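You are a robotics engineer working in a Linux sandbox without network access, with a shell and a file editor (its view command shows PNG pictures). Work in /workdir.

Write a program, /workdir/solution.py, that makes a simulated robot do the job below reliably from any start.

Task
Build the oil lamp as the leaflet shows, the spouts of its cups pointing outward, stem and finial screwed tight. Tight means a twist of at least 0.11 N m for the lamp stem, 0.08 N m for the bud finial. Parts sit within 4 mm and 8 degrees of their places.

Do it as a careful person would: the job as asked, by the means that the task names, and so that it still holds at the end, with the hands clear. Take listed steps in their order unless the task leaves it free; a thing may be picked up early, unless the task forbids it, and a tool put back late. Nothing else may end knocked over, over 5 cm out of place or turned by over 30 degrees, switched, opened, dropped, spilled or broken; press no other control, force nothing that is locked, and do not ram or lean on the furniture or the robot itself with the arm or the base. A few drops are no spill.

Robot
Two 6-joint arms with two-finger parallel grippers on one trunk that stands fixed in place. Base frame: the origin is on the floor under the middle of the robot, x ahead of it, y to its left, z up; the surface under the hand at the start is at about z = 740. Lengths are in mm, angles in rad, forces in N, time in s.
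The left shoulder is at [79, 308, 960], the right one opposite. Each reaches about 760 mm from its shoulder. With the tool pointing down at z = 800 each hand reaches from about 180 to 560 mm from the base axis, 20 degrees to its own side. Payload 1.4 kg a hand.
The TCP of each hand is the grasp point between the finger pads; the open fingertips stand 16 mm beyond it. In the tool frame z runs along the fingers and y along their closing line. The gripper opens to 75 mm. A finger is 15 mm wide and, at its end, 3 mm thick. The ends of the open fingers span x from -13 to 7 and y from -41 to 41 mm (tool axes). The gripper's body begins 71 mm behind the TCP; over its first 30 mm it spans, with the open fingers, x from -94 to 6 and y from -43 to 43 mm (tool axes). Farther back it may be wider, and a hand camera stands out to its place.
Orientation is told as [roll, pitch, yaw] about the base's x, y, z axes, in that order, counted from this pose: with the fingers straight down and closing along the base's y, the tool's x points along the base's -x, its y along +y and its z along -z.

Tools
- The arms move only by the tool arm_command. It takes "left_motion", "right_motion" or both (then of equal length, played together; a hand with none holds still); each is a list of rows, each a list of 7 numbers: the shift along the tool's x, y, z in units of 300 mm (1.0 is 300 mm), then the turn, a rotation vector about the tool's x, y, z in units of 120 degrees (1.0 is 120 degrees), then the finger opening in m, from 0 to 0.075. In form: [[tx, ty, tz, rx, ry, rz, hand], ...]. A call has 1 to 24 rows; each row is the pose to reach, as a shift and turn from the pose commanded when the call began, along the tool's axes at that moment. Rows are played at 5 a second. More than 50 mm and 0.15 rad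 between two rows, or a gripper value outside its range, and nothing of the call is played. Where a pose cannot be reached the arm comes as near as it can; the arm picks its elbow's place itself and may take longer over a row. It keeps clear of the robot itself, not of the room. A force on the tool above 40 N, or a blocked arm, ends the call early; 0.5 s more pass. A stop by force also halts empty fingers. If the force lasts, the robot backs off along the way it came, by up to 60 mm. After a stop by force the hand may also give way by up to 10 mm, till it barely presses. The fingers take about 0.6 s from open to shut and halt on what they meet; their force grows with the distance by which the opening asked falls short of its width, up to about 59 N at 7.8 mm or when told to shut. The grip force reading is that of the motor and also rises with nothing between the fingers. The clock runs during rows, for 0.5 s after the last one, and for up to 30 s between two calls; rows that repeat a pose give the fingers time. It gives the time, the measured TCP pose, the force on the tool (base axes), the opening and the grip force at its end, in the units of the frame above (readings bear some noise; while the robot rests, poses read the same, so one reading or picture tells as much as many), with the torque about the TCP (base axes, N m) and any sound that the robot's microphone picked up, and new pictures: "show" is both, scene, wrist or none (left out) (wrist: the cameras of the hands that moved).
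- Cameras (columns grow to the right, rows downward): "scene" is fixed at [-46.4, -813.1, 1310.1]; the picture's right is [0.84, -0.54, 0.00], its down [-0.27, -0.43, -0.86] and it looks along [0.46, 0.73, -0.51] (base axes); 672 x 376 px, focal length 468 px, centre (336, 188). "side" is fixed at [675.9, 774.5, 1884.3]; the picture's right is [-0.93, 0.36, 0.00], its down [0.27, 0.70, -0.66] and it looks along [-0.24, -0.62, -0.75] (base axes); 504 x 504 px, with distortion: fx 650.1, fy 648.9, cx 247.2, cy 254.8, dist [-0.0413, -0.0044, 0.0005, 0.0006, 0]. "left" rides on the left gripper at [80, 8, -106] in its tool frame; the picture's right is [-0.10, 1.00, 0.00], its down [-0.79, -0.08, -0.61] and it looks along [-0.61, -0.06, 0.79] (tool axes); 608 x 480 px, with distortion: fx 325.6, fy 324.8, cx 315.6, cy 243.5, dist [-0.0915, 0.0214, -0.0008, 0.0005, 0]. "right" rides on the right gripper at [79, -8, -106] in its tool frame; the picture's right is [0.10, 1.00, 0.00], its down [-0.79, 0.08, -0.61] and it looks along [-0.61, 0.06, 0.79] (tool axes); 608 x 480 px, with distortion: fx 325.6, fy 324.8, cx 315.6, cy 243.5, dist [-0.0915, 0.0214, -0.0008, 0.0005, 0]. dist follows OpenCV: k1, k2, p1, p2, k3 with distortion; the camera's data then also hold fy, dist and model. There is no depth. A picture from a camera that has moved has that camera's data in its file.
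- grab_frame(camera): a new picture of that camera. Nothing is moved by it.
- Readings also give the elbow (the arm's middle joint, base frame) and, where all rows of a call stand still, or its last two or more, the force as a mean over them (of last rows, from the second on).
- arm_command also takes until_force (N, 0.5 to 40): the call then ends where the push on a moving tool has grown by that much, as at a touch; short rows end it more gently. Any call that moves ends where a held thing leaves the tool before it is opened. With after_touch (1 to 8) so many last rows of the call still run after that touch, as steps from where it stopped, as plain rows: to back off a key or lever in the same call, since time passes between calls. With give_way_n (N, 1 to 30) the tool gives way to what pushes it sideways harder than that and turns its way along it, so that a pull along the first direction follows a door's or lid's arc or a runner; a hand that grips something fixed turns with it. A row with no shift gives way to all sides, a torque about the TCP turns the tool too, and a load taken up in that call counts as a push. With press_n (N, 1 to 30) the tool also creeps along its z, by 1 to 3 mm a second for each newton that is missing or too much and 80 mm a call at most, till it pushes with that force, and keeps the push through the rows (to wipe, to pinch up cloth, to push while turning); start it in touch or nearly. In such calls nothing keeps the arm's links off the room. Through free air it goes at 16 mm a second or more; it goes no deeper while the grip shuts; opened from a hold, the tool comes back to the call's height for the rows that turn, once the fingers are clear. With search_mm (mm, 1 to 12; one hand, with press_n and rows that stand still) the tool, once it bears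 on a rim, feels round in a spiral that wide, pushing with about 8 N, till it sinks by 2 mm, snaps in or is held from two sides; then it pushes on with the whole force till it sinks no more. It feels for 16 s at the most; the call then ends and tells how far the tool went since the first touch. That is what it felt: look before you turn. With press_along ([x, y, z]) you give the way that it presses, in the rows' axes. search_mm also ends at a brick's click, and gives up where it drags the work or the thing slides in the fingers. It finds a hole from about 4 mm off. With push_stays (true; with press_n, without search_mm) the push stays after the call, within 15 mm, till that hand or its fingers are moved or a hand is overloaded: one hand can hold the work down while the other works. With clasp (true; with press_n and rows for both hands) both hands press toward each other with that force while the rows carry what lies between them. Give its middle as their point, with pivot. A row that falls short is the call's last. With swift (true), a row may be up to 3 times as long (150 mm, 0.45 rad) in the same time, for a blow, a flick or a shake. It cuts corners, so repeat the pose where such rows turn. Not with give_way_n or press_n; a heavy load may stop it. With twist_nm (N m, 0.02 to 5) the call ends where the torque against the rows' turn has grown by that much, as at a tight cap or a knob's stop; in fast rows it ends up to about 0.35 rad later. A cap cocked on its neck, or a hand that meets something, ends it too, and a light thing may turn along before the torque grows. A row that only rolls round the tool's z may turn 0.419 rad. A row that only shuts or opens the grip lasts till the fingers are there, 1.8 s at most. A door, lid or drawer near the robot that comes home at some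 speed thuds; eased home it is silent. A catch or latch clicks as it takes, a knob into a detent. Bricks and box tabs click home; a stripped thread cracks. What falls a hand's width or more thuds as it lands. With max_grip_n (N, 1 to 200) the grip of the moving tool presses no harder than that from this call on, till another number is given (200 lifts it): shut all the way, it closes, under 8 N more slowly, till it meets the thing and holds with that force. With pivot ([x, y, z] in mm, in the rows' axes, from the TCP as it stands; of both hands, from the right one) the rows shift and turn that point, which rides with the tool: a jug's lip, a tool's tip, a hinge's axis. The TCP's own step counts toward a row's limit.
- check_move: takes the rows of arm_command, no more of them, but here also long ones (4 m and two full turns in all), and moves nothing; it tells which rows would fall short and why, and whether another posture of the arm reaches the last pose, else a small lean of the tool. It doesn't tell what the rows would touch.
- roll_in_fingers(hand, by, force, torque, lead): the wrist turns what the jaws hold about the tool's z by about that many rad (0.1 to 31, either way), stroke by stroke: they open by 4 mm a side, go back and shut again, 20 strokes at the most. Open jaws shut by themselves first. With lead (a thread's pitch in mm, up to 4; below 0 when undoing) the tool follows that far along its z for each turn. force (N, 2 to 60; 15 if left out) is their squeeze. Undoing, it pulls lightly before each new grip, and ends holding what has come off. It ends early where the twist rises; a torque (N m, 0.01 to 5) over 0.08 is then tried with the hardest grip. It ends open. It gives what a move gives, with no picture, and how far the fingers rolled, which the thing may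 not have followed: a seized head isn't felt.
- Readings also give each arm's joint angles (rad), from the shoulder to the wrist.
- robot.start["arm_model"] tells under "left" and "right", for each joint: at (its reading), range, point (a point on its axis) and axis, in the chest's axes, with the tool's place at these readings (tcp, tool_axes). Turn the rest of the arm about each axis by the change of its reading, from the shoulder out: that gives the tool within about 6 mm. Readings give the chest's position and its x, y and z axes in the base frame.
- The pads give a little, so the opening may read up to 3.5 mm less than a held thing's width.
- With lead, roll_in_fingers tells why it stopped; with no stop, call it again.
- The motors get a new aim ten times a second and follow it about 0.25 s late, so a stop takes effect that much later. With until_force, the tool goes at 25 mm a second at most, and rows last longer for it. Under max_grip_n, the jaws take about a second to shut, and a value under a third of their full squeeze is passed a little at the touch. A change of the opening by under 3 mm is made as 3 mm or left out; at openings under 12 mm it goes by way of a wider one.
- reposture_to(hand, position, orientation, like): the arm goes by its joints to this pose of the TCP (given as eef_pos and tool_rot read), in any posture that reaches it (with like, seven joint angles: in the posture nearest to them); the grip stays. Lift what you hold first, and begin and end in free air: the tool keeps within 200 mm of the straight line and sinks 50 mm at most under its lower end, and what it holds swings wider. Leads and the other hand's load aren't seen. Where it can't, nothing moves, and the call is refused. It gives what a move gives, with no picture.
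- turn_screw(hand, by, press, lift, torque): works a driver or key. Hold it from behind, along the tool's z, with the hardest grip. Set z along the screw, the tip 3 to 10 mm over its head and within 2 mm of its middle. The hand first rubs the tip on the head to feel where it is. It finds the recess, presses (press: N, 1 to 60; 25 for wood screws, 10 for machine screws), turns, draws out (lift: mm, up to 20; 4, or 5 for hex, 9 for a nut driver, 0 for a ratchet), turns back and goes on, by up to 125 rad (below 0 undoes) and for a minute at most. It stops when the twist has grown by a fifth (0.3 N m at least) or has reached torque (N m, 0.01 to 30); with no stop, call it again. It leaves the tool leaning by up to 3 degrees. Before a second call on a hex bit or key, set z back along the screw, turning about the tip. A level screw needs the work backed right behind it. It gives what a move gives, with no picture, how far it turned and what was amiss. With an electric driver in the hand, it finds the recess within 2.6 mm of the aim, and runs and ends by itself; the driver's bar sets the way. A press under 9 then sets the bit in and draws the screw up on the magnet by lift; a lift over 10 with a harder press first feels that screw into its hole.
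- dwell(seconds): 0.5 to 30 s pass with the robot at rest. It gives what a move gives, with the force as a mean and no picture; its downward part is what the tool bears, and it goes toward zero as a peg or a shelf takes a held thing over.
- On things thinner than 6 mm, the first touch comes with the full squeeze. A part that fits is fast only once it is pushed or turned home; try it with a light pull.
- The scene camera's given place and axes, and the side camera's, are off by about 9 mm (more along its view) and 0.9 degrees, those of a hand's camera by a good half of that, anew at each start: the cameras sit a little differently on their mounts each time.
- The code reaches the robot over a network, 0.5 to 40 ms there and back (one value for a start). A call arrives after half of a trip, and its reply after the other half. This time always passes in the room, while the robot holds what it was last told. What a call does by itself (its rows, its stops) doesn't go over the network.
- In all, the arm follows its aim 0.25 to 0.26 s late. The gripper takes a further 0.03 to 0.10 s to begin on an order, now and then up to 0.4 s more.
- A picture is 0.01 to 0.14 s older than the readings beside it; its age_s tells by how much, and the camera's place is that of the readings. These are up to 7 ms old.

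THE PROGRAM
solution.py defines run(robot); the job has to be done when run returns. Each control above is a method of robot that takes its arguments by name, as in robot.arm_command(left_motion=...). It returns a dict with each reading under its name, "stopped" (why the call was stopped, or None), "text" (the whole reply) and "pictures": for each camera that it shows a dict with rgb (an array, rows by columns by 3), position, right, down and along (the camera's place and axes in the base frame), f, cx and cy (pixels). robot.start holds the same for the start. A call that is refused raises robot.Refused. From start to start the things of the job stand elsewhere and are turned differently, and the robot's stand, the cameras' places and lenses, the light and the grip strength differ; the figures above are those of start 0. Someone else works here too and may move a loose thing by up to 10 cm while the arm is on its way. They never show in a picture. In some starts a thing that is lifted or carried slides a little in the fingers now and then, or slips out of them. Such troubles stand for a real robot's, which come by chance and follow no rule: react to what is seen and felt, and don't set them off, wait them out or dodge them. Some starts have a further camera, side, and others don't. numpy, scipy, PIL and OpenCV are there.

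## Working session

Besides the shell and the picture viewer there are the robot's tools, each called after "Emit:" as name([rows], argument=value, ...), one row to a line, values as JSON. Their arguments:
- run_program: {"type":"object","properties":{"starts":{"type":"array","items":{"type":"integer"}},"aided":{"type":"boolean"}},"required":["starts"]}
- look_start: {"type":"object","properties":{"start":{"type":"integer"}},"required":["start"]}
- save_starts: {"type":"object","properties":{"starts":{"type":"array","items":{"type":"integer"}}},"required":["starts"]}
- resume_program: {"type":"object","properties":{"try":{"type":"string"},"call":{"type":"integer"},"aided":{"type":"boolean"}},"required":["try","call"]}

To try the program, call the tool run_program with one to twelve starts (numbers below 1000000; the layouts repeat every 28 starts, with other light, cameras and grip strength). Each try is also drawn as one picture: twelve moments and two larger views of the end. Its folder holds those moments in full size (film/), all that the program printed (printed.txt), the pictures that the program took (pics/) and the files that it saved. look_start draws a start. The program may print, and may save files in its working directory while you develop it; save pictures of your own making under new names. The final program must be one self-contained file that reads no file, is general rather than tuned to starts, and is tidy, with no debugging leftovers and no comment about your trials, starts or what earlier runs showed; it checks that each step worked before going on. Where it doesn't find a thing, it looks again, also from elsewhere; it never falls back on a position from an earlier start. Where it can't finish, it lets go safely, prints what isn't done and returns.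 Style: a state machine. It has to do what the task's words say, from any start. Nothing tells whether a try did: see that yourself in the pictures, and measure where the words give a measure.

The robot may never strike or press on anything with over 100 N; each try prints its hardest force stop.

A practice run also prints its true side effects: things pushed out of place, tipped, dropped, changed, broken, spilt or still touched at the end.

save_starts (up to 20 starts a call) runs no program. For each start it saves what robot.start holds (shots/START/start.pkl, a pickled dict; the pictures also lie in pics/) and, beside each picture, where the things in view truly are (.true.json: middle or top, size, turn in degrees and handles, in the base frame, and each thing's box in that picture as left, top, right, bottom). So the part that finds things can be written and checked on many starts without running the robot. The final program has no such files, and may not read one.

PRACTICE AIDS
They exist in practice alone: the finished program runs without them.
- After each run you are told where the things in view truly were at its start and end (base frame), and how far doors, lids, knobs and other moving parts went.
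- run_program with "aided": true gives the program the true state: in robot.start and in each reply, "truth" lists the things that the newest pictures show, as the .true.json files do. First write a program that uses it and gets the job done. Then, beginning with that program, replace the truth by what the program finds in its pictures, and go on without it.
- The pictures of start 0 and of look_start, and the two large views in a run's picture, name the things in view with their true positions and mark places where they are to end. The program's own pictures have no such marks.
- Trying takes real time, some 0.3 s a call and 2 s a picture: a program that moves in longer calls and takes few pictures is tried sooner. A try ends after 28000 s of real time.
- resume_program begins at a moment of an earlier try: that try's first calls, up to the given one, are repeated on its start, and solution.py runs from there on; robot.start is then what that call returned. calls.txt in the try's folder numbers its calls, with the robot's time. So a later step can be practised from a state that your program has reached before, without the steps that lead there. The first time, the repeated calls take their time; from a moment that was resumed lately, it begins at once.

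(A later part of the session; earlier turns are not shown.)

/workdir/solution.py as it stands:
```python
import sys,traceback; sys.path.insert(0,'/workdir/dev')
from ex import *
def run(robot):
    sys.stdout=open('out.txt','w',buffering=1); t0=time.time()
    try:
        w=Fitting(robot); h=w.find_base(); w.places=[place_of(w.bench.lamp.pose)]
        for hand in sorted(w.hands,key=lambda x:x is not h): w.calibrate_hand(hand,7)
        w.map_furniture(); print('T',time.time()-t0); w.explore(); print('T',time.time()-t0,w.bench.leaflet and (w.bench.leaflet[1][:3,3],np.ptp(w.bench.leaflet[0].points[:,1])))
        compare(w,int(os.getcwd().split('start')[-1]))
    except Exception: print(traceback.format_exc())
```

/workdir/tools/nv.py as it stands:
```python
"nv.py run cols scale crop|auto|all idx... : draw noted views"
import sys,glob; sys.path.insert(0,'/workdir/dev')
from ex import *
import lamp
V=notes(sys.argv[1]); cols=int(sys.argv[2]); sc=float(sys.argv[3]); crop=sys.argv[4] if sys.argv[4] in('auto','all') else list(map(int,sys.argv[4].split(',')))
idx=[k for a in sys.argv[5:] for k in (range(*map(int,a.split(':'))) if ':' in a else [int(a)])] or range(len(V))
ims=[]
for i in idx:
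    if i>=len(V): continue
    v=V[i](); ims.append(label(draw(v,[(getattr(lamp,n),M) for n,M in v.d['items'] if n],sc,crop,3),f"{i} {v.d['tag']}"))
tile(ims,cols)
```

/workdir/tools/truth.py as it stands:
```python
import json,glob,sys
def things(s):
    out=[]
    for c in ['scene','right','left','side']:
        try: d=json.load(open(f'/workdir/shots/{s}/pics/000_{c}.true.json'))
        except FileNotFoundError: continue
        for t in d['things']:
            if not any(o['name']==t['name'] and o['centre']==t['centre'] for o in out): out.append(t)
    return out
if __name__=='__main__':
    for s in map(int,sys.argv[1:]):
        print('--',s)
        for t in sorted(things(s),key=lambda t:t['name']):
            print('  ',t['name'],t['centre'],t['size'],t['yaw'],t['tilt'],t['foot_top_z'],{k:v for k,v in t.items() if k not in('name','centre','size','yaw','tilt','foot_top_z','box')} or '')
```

```bash
cd /workdir
for s in 0 18 12 5; do echo == $s; grep -E "^T |CMP|errors|Error|gone" runs/032_start$s/out.txt | grep -v "CMP arm" | cut -c1-190; done; grep -E "base|fing" runs/032_start5/out.txt | cut -c1-120 | head -24
```

```text
== 0
4s errors right [0.0, -0.43, 0.37, -0.21, 0.48, -0.51] [-0.44 6.29 0.58][ 0.54 0.11 -0.14] [ 0.02 -0.01  0.47 -0.08] [ 373.97 -101.63   -0.64]
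10s errors left [-0.74, -0.46, 0.17, 0.55, -2.68, 0.34] [ 0.9  2.69 -1.21][-0.21 -0.32 -0.5 ] [ 0.05  0.01  0.11 -0.02] [ 373.45 -101.58   -0.27]
T 31.07491946220398
T 67.44558548927307 (array([ 579.62, -102.93,  740.  ]), np.float64(444.7473978402721))
CMP collar 0.74 [299. 120. 754.] off [-2. -3. -3.] lean 0 0 yaw -179 175.0
CMP cup 0.57 [ 262. -209.  763.] off [-1. -1.  1.] lean 1 0 yaw 174 173.0
CMP cup 0.73 [ 282. -334.  762.] off [-4. -2.  0.] lean 0 0 yaw -46 -45.0
CMP cup 0.52 [ 535. -294.  753.] off [-3. -1. -1.] lean 64 64 yaw 126 128.0
CMP cup 0.66 [ 388. -328.  764.] off [-3.  3.  2.] lean 32 0 yaw 118 112.0
CMP cup 0.69 [231. -79. 764.] off [-2.  0.  2.] lean 1 0 yaw -35 -35.0
CMP dish 0.63 [ 450. -441.  761.] off [-3. -3. -0.] lean 0 0 yaw -178 -117.0
CMP finial 0.57 [ 348. -478.  756.] off [-1. -4. -2.] lean 70 68 yaw -149 -115.0
CMP stem 0.53 [ 519. -121.  757.] off [-2. -3. -1.] lean 81 82 yaw 162 -89.0
CMP missing [0, 0, 0, 0, 0, 0] board [ 364.23 -101.56   -0.22] base [ 373.45 -101.58   -0.27] [[375.0, -100.0, 805.0]]
== 18
4s errors right [-0.0, -0.41, -0.2, -1.77, 3.89, -1.29] [ -5.3  -3.55 -11.42][ 0.13 -0.18 -0.67] [ 0.02 -0.    0.52 -0.  ] [438.48 -10.05  -1.33]
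10s errors left [-0.03, 0.39, -0.26, -1.11, 1.13, 4.85] [ 3.5 -6.73 1.02][-0.27 -0.24 -0.32] [-0.01  0.01  0.38  0.04] [431.59  -1.66   0.15]
T 30.488327026367188
T 70.96899676322937 (array([688.78, -23.28, 740.  ]), np.float64(450.9944236063246))
CMP collar 0.67 [311. 163. 752.] off [ 6.  0. -5.] lean 0 0 yaw -178 -127.0
CMP cup 0.41 [ 602. -308.  753.] off [11. -9. -0.] lean 1 0 yaw -120 167.0
CMP cup 0.57 [602. -19. 754.] off [ 5. -1.  1.] lean 1 0 yaw -161 -161.0
CMP cup 0.48 [ 385. -292.  761.] off [ 9. -3. -1.] lean 1 0 yaw -20 -23.0
CMP cup 0.67 [ 461. -395.  754.] off [ 7. -3.  1.] lean 0 0 yaw 97 97.0
CMP cup 0.70 [ 515. -249.  762.] off [ 7. -5.  0.] lean 0 0 yaw 46 46.0
CMP dish 0.62 [ 388. -137.  760.] off [ 7. -3. -1.] lean 0 0 yaw 180 -85.0
CMP finial 0.56 [ 570. -193.  758.] off [10. -4. -2.] lean 90 89 yaw 55 -51.0
CMP stem 0.44 [655. 243. 750.] off [ 2.  1. -2.] lean 92 93 yaw -67 26.0
CMP missing [0, 0, 0, 0, 0, 0] board [421.89   0.47   0.28] base [431.59  -1.66   0.15] []
== 12
4s errors right [-0.0, -0.36, 0.3, 0.6, 2.06, 2.13] [-3.38 5.14 2.14][-0.15 0.01 -0.4 ] [ 0.02  0.03  0.31 -0.06] [422.93  -3.5   -0.51]
10s errors left [0.02, 0.14, -0.05, 0.54, -0.82, -0.54] [4.82 2.55 1.48][ 0.01 0.01 -0.3 ] [0.01 0.01 0.33 0.03] [422.38  -2.87  -0.34]
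T 28.928657293319702
T 59.94424486160278 (array([678.18,  32.44, 740.  ]), np.float64(435.2568094865858))
CMP collar 0.61 [309. 101. 752.] off [-4. -1. -5.] lean 0 0 yaw -179 151.0
CMP cup 0.53 [ 327. -188.  764.] off [-4. -5.  2.] lean 1 0 yaw 39 39.0
CMP cup 0.73 [ 512. -369.  762.] off [-6. -4.  0.] lean 0 0 yaw -85 -85.0
CMP cup 0.80 [ 367. -391.  752.] off [-7. -4. -1.] lean 1 0 yaw -117 -116.0
CMP cup 0.64 [ 564. -136.  760.] off [-6. -6. -2.] lean 1 0 yaw -37 -37.0
CMP cup 0.68 [538. -55. 762.] off [-5. -3. -0.] lean 0 0 yaw 18 18.0
CMP dish 0.46 [ 592. -284.  752.] off [-6. -6. -3.] lean 168 12 yaw -34 4.0
CMP finial 0.44 [304.  15. 760.] off [-3. -5.  0.] lean 89 90 yaw 14 -81.0
CMP stem 0.44 [585.  88. 755.] off [-3. -1. -1.] lean 103 105 yaw 114 -49.0
CMP missing [0, 0, 0, 0, 0, 0] board [411.75  -0.82  -0.14] base [422.38  -2.87  -0.34] [[425.0, 0.0, 805.0]]
== 5
4s errors right [-0.0, -0.45, 0.21, 1.37, 1.54, -4.17] [-1.05 -3.27 -7.65][ 0.31 -0.19 -0.33] [0.02 0.02 0.38 0.03] [ 520.38 -107.53   -1.09]
9s errors left [0.84, -0.22, 0.33, -1.01, -0.56, 4.1] [-1.83 3.2 -1.16][ 0.01 -0.33 -0.08] [-0.01  0.01  0.12 -0.  ] [ 522.01 -110.35   -1.44]
T 29.31433629989624
T 61.205517292022705 (array([ 758.06, -144.32,  740.  ]), np.float64(451.91812174506094))
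CMP collar 0.77 [438. 190. 754.] off [ 3. -7. -3.] lean 0 0 yaw -179 163.0
CMP cup 0.61 [ 458. -505.  756.] off [-10. -10.   3.] lean 0 0 yaw 169 175.0
CMP cup 0.64 [ 534. -449.  763.] off [ -8. -12.   1.] lean 0 0 yaw -169 -168.0
CMP cup 0.66 [ 554. -221.  763.] off [ -5. -13.   1.] lean 1 0 yaw 129 131.0
CMP cup 0.65 [ 652. -275.  764.] off [ -6. -16.   2.] lean 0 0 yaw 44 45.0
CMP cup 0.69 [ 552. -304.  765.] off [-5. -9.  3.] lean 0 0 yaw 123 124.0
CMP dish 0.62 [ 661. -101.  761.] off [  0. -13.   0.] lean 0 0 yaw 180 -168.0
CMP finial 0.47 [ 376. -494.  752.] off [-10. -11.  -1.] lean 86 85 yaw 75 -29.0
CMP stem 0.47 [ 459. -246.  760.] off [ -5. -10.  -0.] lean 93 93 yaw 146 47.0
CMP missing [0, 0, 0, 0, 0, 0] board [ 511.13 -109.85   -0.94] base [ 522.01 -110.35   -1.44] []
0s fingers right 0.78 [-0.78 -3.44 -7.72][ 0.3 -0.33 -0.27]
1s base?#0 0.75 263
1s fingers right 0.83 [-0.77 -3.39 -7.67][ 0.33 -0.34 -0.29]
1s base#1 right 0.67 457 [3.65 9.75 1.14][ 2.94 -0.77 0.14]
1s fingers right 0.73 [-0.85 -3.35 -7.81][ 0.33 -0.32 -0.3 ]
2s base#2 right 0.72 378 [ 0.58 1.4 -0.75][0.66 0.09 0.51]
2s base#3 right 0.68 375 [-0.41 2.23 -1.91][ 0.7  0.1 -0.14]
2s base#4 right 0.67 461 [ 0.14 -0.04 -0.44][-0.56 -0.14 -0.27]
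3s base#5 right 0.69 373 [-1.15 2.31 -0.13][ 0.19 -0.35 0.34]
3s base#6 right 0.73 378 [0.61 0.5 0.3 ][0.52 0.14 0.34]
3s base#7 right 0.68 457 [-1.61 1.31 0.72][0.29 0.24 0.22]
4s fingers left 0.71 [-1.76 3.14 -1.18][-0.01 -0.31 -0.09]
4s base#8 left 0.69 362 [11.36 11.79 -3.46][ 2.38 -1.55 -0.95]
5s fingers left 0.62 [-1.92 3.19 -1.26][ 0.01 -0.25 -0.15]
5s base#9 left 0.75 388 [-3.46 -0.08 1.19][ 0.45 0.71 -1.66]
6s fingers left 0.73 [-1.84 3.18 -1.16][ 0.02 -0.28 -0.11]
6s base#10 left 0.74 373 [-0.97 -0.08 -0.27][-0.28 0.21 -0.16]
7s base#11 left 0.72 382 [ 0.61 -1.17 0.64][-0.16 -0.29 -0.14]
7s base#12 left 0.74 382 [-2.58 -1.64 -0.03][ 0.23 -0.04 -0.4 ]
8s base#13 left 0.76 382 [ 0.04 -0.12 0.29][ 0.09 -0.17 -0.33]
8s base#14 left 0.74 372 [-0.03 1.15 0.45][-0.3  0.37 0.01]
CMP missing [0, 0, 0, 0, 0, 0] board [ 511.13 -109.85   -0.94] base [ 522.01 -110.35   -1.44] []
```

```bash
cd /workdir; ls; wc -l src/*.py dev/*.py tools/*.py
```

```text
data
dev
mock
pics
runs
shots
solution.py
src
start0
tmp
tools
    99 src/10_geometry.py
    14 src/15_dev.py
   113 src/20_mesh.py
    58 src/25_parts.py
    97 src/27_kinds.py
   230 src/30_vision.py
   261 src/40_hand.py
   129 src/50_bench.py
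   339 src/55_looking.py
   183 src/60_handling.py
   155 src/70_fitting.py
    63 dev/dv.py
   134 dev/ex.py
    51 dev/kin.py
  1678 dev/lamp.py
   121 dev/mock.py
    58 dev/probe.py
    41 dev/shapefit.py
     8 dev/shapes.py
   161 dev/vis.py
     6 tools/build.py
    10 tools/logm.py
    15 tools/mont.py
    11 tools/nv.py
    10 tools/summ.py
    14 tools/truth.py
     9 tools/vw.py
  4068 total
```

```bash
cd /workdir; cat src/10_geometry.py src/15_dev.py src/25_parts.py src/27_kinds.py
```

```text
"""Builds the five-armed brass oil lamp.

The hand cameras find the parts by matching meshes to the edges in their pictures. The same
matching calibrates both arms, and lines a held part up with its place. Lengths are in mm,
angles in rad; poses are 4x4 matrices in the robot's base frame unless they are named otherwise.
"""
import functools
import itertools
from collections import namedtuple

import cv2
import numpy as np
from scipy.optimize import least_squares
from scipy.spatial import cKDTree
from scipy.spatial.transform import Rotation

RNG = np.random.default_rng(1)
X, Y, Z = np.eye(3)
DEG = np.pi / 180


# ---------------------------------------------------------------------------------------------
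# Geometry
# ---------------------------------------------------------------------------------------------

def norm(v):
    return np.linalg.norm(v, axis=-1)


def unit(v):
    return v / (norm(v)[..., None] + 1e-12)


def wrap(angle, period=2 * np.pi):
    return (angle + period / 2) % period - period / 2


def heading(v):
    return np.arctan2(v[..., 1], v[..., 0])


def toward(angle):
    return np.stack([np.cos(angle), np.sin(angle), np.zeros_like(angle)], -1)


def frame(rotation=np.eye(3), position=(0, 0, 0)):
    rotation, position = np.asarray(rotation), np.asarray(position)
    pose = np.zeros(np.broadcast_shapes(rotation.shape[:-2], position.shape[:-1]) + (4, 4))
    pose[..., :3, :3], pose[..., :3, 3], pose[..., 3, 3] = rotation, position, 1
    return pose


def shift(*offset):
    return frame(position=offset[0] if len(offset) == 1 else offset)


def turn(vector, about=(0, 0, 0)):
    """Rotation by a rotation vector round a point."""
    rotation = Rotation.from_rotvec(np.reshape(vector, (-1, 3))).as_matrix().reshape(*np.shape(vector), 3)
    return frame(rotation, about - rotation @ np.asarray(about, float))


def spin(angle):
    return turn(np.multiply.outer(angle, Z))


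def inv(pose):
    back = np.swapaxes(pose[..., :3, :3], -1, -2)
    return frame(back, -(back @ pose[..., :3, 3:])[..., 0])


def apply(pose, points):
    return np.asarray(points) @ np.swapaxes(pose[..., :3, :3], -1, -2) + (
        pose[..., None, :3, 3] if pose.ndim > 2 and np.ndim(points) > 1 else pose[..., :3, 3])


def nudge(step):
    """Pose of a small step: a shift and a rotation vector."""
    step = np.asarray(step, float)
    return frame(Rotation.from_rotvec(step[..., 3:]).as_matrix(), step[..., :3])


def step_of(pose):
    return np.concatenate([pose[..., :3, 3], Rotation.from_matrix(pose[..., :3, :3]).as_rotvec()], -1)


def lean_of(pose):
    """Angle between a pose's z axis and the vertical."""
    return np.arccos(np.clip(pose[..., 2, 2], -1, 1))


def freedom(shifts, turns, axes=np.eye(4)):
    """Likely small steps of a body (6 x n): along and round the given axes, in the body's frame."""
    rotation, origin = axes[:3, :3], axes[:3, 3]
    basis = np.block([[rotation, np.cross(origin, rotation.T).T], [np.zeros((3, 3)), rotation]])
    size = np.r_[np.broadcast_to(shifts, 3), np.broadcast_to(turns, 3)]
    return (basis * size)[:, size > 0]


NOTES = []  #DEV
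def note(tag, view, items, *values):  #DEV
    import pickle, time  #DEV
    np.set_printoptions(precision=2, suppress=True, linewidth=200)  #DEV
    def text(v):  #DEV
        if isinstance(v, np.ndarray) and v.shape == (6,): return f"{v[:3]}{v[3:] / DEG}".replace("  ", " ")  #DEV
        return f"{v:.2f}" if isinstance(v, (float, np.floating)) else str([int(x) for x in v]) if isinstance(v, list) and v and isinstance(v[0], np.integer) else str(v)  #DEV
    mark = ""  #DEV
    if view is not None:  #DEV
        mark = f"#{len(NOTES)}"; NOTES.append(0)  #DEV
        names = {id(v): k for k, v in globals().items() if isinstance(v, Shape)}  #DEV
        pic = dict(jpg=cv2.imencode(".jpg", view.rgb, [cv2.IMWRITE_JPEG_QUALITY, 97, cv2.IMWRITE_JPEG_SAMPLING_FACTOR, cv2.IMWRITE_JPEG_SAMPLING_FACTOR_444])[1], f=view.focal[0], fy=view.focal[1], cx=view.middle[0] + .5, cy=view.middle[1] + .5, dist=view.dist, right=view.given[:3, 0], down=view.given[:3, 1], along=view.given[:3, 2], position=view.given[:3, 3])  #DEV
        with open("notes.pkl", "ab") as f: pickle.dump(dict(tag=tag, pic=pic, pose=view.pose, tool=view.tool, joints=view.joints, opening=view.opening, items=[(names.get(id(s)), M) for s, M in items]), f)  #DEV
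    print(f"{time.process_time():.0f}s {tag}{mark}", *map(text, values))  #DEV
# ---------------------------------------------------------------------------------------------
# The lamp's parts and the gripper
# ---------------------------------------------------------------------------------------------

TABLE, BOARD = 740.0, 749.0
HUB_TOP, SLOT_RADIUS, STUD_TOP = 78.2, 19.5, 113.0
PEG_AT, PAN_TOP, PEG_TOP = 72.3, 5.6, 14.2
SLOTS = np.arange(5) * 72 * DEG

# Sections of a finger: z, front x, back x, thickness, and how far it stands back from the pad.
FINGER = np.array([(-61.85, 6.04, -90, 21.7, 4.2), (-47.1, 6.67, -61.1, 19.4, 2.95), (-10.7, 6.11, -29.75, 6.65, 1.05),
                   (2.77, 6.48, -16.46, 4.95, 0), (16, 6.24, -4.38, 2.77, 0)])


def base_shape():
    body = lathe([(0, 0), (62, 0), (62, 8.9), (21, 26), (12.5, 40), (12.5, 42), (15.8, 45), (15.8, 48), (12, 52),
                  (12, 61.2), (30, 61.2), (30, HUB_TOP), (11, HUB_TOP), (11, 86.8), (3.1, 86.8),
                  (3.1, STUD_TOP), (0, STUD_TOP)], 48)
    mouths = [apply(spin(angle), rectangle(14.85, 25.05, 4.12, HUB_TOP + 0.01)) for angle in SLOTS]
    return Shape([body], [(mouth[i - 1], mouth[i]) for mouth in mouths for i in range(4)], crease=60)


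def arm_shape():
    """The origin is where the tenon meets the shoulder, and x runs out to the peg."""
    bar = ribbon([(-4.7, 4.1), (7.5, 4.1), (10.5, 4.1), (13.6, 3.9), (16.7, 2.9), (19.4, 1), (21.3, -1.3), (23, -4),
                  (24.8, -7), (27.3, -10.7), (30.4, -14.2), (34.2, -17.2), (38.5, -19.1), (43, -20), (47.8, -20.2),
                  (52.5, -19.6), (57, -18.2), (61.2, -16.2), (64.9, -13.3), (68.2, -9.7), (70.6, -5.9),
                  (71.6, -2.5), (71.6, 3.6)], 8.15, 8.15)
    scroll = lathe([(4.2, -4.1), (7.6, -4.1), (7.6, 4.1), (4.2, 4.1), (4.2, -4.1)], 20)
    return Shape([bar, (apply(shift(47.3, 0, -10) @ turn(X * np.pi / 2), scroll[0]), scroll[1]),
                  lathe([(0, 1.6), (5, 1.6), (11, 3.6), (11, PAN_TOP), (0, PAN_TOP)], 24, (PEG_AT, 0, 0)),
                  block(PEG_AT - 3.25, PEG_AT + 3.25, 3.25, PAN_TOP, PEG_TOP), block(-4.7, 4.9, 3.9, -15.5, 0.5)])


def cup_shape():
    """The spout points along x."""
    angles = np.r_[np.arange(-40, 40, 5), np.arange(40, 320, 10)] * DEG
    spout = 7.5 * np.exp(-(wrap(angles) / (17.6 * DEG)) ** 2)
    profile = [(0.01, 0, 0), (10.75, 0, 0), (10.75, 8.2, 0), (20.25, 18.1, 0.36), (21, 27, 1), (19.3, 27, 1),
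               (18.55, 19.1, 0.36), (14, 15, 0), (0.01, 15, 0)]
    return Shape([loft([(r + part * spout)[:, None] * toward(angles) + z * Z for r, z, part in profile])])


def finger_shape(opening):
    points, faces = loft([np.array([[back, 0, z], [front, 0, z], [front, thick, z], [back, min(thick, 6), z]])
                          + Y * (opening / 2 + relief) for z, front, back, thick, relief in FINGER], cap=True)
    return Shape([(points, faces), (points * [1, -1, 1], faces[:, ::-1])], crease=60, brass=False)


BASE, ARM, CUP = base_shape(), arm_shape(), cup_shape()
COLLAR = Shape([lathe([(4.3, 0), (26.5, 0), (26.5, 2.7), (13, 5.4), (12.3, 16), (4.3, 16), (4.3, 0)])])
DISH = Shape([lathe([(3.25, 0), (24, 0), (42, 10.7), (42, 12.6), (25, 2.9), (9.4, 2.9), (9, 24), (3.25, 24),
                     (3.25, 0)], 48)])
STEM = Shape([lathe([(0, 0), (12.9, 0), (12.9, 14.1), (8, 17.7), (11.8, 28), (11.8, 30.3), (6.9, 46.1), (6.8, 51.1),
                     (10.9, 54), (10.9, 57.2), (2.6, 57.2), (2.6, 89.5), (0, 90)], 24)])
FINIAL = Shape([lathe([(0, 0), (11, 0), (11, 10.9), (6.4, 13.2), (6.4, 14.6), (10.8, 22.3), (10.8, 25.2), (0.3, 43),
                       (0, 43)], 24)])


DOWN = np.diag([-1.0, 1.0, -1.0, 1.0])
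ROLLS = np.arange(-180, 180, 15) * DEG


def standing(place):
    """Pose of the base on the board, from its place (x, y, turn)."""
    return shift(place * [1, 1, 0] + BOARD * Z) @ spin(place[..., 2])


def place_of(pose):
    return np.r_[apply(pose, 70 * Z)[:2], heading(pose[:3, 0])]


def hold(point, pitch, beyond):
    """Tool pose in a part's frame, leaning toward -x, with the fingertips so far beyond the point.

    The camera is on the tool's lower side where the pitch (in degrees) is above 0, else on its upper side.
    """
    return shift(point) @ spin(np.pi * (pitch < 0)) @ turn(-pitch * DEG * Y) @ DOWN @ shift(1.5, 0, beyond - 16)


def holds_above(point, width, drop, pitches):
    """Holds whose lowest fingertip corner stays that far under the point: (pose, width, cost in fitting)."""
    return [(hold(point, p, min(drop, (drop - 6.3 * abs(np.sin(p * DEG))) / np.cos(p * DEG))), width, (p / 25) ** 2)
            for p in pitches]


def holds_across(point, width, pitches):
    """Holds that serve only to stand a part up or to lay it elsewhere."""
    return [(hold(point, side * p, 6.5), width, np.inf) for p in pitches for side in (1, -1)]


def pan_holds():
    """Holds across an arm's pan, for an arm that lies on its side."""
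    return [(shift(PEG_AT, 0, 4.6) @ spin(way * np.pi / 2) @ hold((0, 0, 0), side * p, 5), 22,
             (p / 25) ** 2 if p < 50 else np.inf) for p in (32, 39, 46, 62, 78, 100) for side in (1, -1) for way in (1, -1)]


def tipped(*leans):
    return turn(np.multiply.outer(leans, Y) * DEG)


class Kind:
    """A kind of part, with the holds that the fingers can take on it.

    Rests are the turns in which it can be set down, and falls those in which it may be found besides.
    Rolls are the turns of a hold round the part's axis, with their costs; without them the part is round.
    """

    def __init__(self, name, shape, holds, rests=(), falls=(), rolls=None, count=1):
        self.name, self.shape, self.count = name, shape, count
        self.holds, self.widths, self.hold_costs = map(np.array, zip(*holds))
        self.width = self.widths.max()
        self.rests, self.falls = np.reshape(rests, (-1, 4, 4)), np.reshape(falls, (-1, 4, 4))
        self.round = rolls is None
        self.rolls, self.roll_costs = (ROLLS, 0 * ROLLS) if self.round else map(np.array, rolls)
        self.grasps = spin(self.rolls)[None] @ self.holds[:, None]
        self.balls = np.insert(thinned(shape.skin, 10), 3, 4, axis=1)

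    def resting(self, turns, spots):
        """Poses with these turns in which the part's middle is over the spots and it touches their level."""
        lowest = (turns[..., 2, :3] @ self.shape.points.T).min(-1)
        middle = apply(turns, self.shape.centre)
        return shift(spots - middle * [1, 1, 0] - lowest[..., None] * Z) @ turns


PITCHES, ACROSS = (0, 5, 10, 15, 20, 25, 30, 38), (42, 45, 48, 70, 90, 110)
BASES = Kind("base", BASE, holds_above((0, 0, 70), 60, 8, PITCHES))
ARMS = Kind("arm", ARM, holds_above((5.5, 0, 6), 8.2, 4.5, PITCHES + (46,)) + pan_holds(),
            tipped(-2.5) @ turn(np.outer([1, -1], X) * 78.5 * DEG), tipped(-10), ([0.0], [0.0]), 5)
COLLARS = Kind("collar", COLLAR, holds_above((0, 0, 14), 25, 7.5, PITCHES + (-15, 46)), tipped(0), tipped(180))
DISHES = Kind("dish", DISH, holds_above((0, 0, 18), 18.3, 11, PITCHES + (-15, 46)), tipped(0), tipped(165))
CUPS = Kind("cup", CUP, holds_above((0, 0, 24), 42, 11, PITCHES + (-15, -30, -38)) + holds_across((0, 0, 23), 42, (48, 65, 90)),
            tipped(0, 62), [*tipped(62) @ spin(np.array([-45, 45, -100, 100, 180]) * DEG), *tipped(180)],
            (ROLLS, 0.3 * np.sin(ROLLS) ** 2 + 8 * np.sin(ROLLS) ** 8), 5)
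STEMS = Kind("stem", STEM, holds_above((0, 0, 29), 23.6, 10, (0, 8, 16, 24)) + holds_across((0, 0, 29), 23.6, ACROSS),
             tipped(0, 92.7))
FINIALS = Kind("finial", FINIAL, holds_above((0, 0, 17), 22, 13, (0, 8, 16, 24)) + holds_across((0, 0, 21), 22, ACROSS),
               tipped(0, 90))
LOOSE_KINDS = (ARMS, COLLARS, STEMS, CUPS, DISHES, FINIALS)


def gripper_balls(opening):
    """Balls (x, y, z, radius) that fill the gripper, its camera and the wrist."""
    balls = []
    for z in (14, 8, 1, -8, -19, -32, -47, -58):
        _, front, back, thick, relief = (np.interp(z, FINGER[:, 0], column) for column in FINGER.T)
        radius = max(thick / 2, 2)
        count = int((front - back) / (2 * radius + 4)) + 1
        for x, r in np.linspace([front - radius, radius], [back + min(radius, 4), min(radius, 4)], count + 1):
            balls += [(x, side * (opening / 2 + relief + r), z, r) for side in (1, -1)]
    balls += [(x, y, -87, 20) for x in (-76, -44, -12) for y in (-36, 0, 36)]
    balls += [(-44, 0, -125, 36), (-44, 0, -180, 38), (-44, 0, -235, 50), (15, 0, -120, 14), (48, 0, -120, 14),
              (87, 0, -116, 21)]
    return np.array(balls)
```

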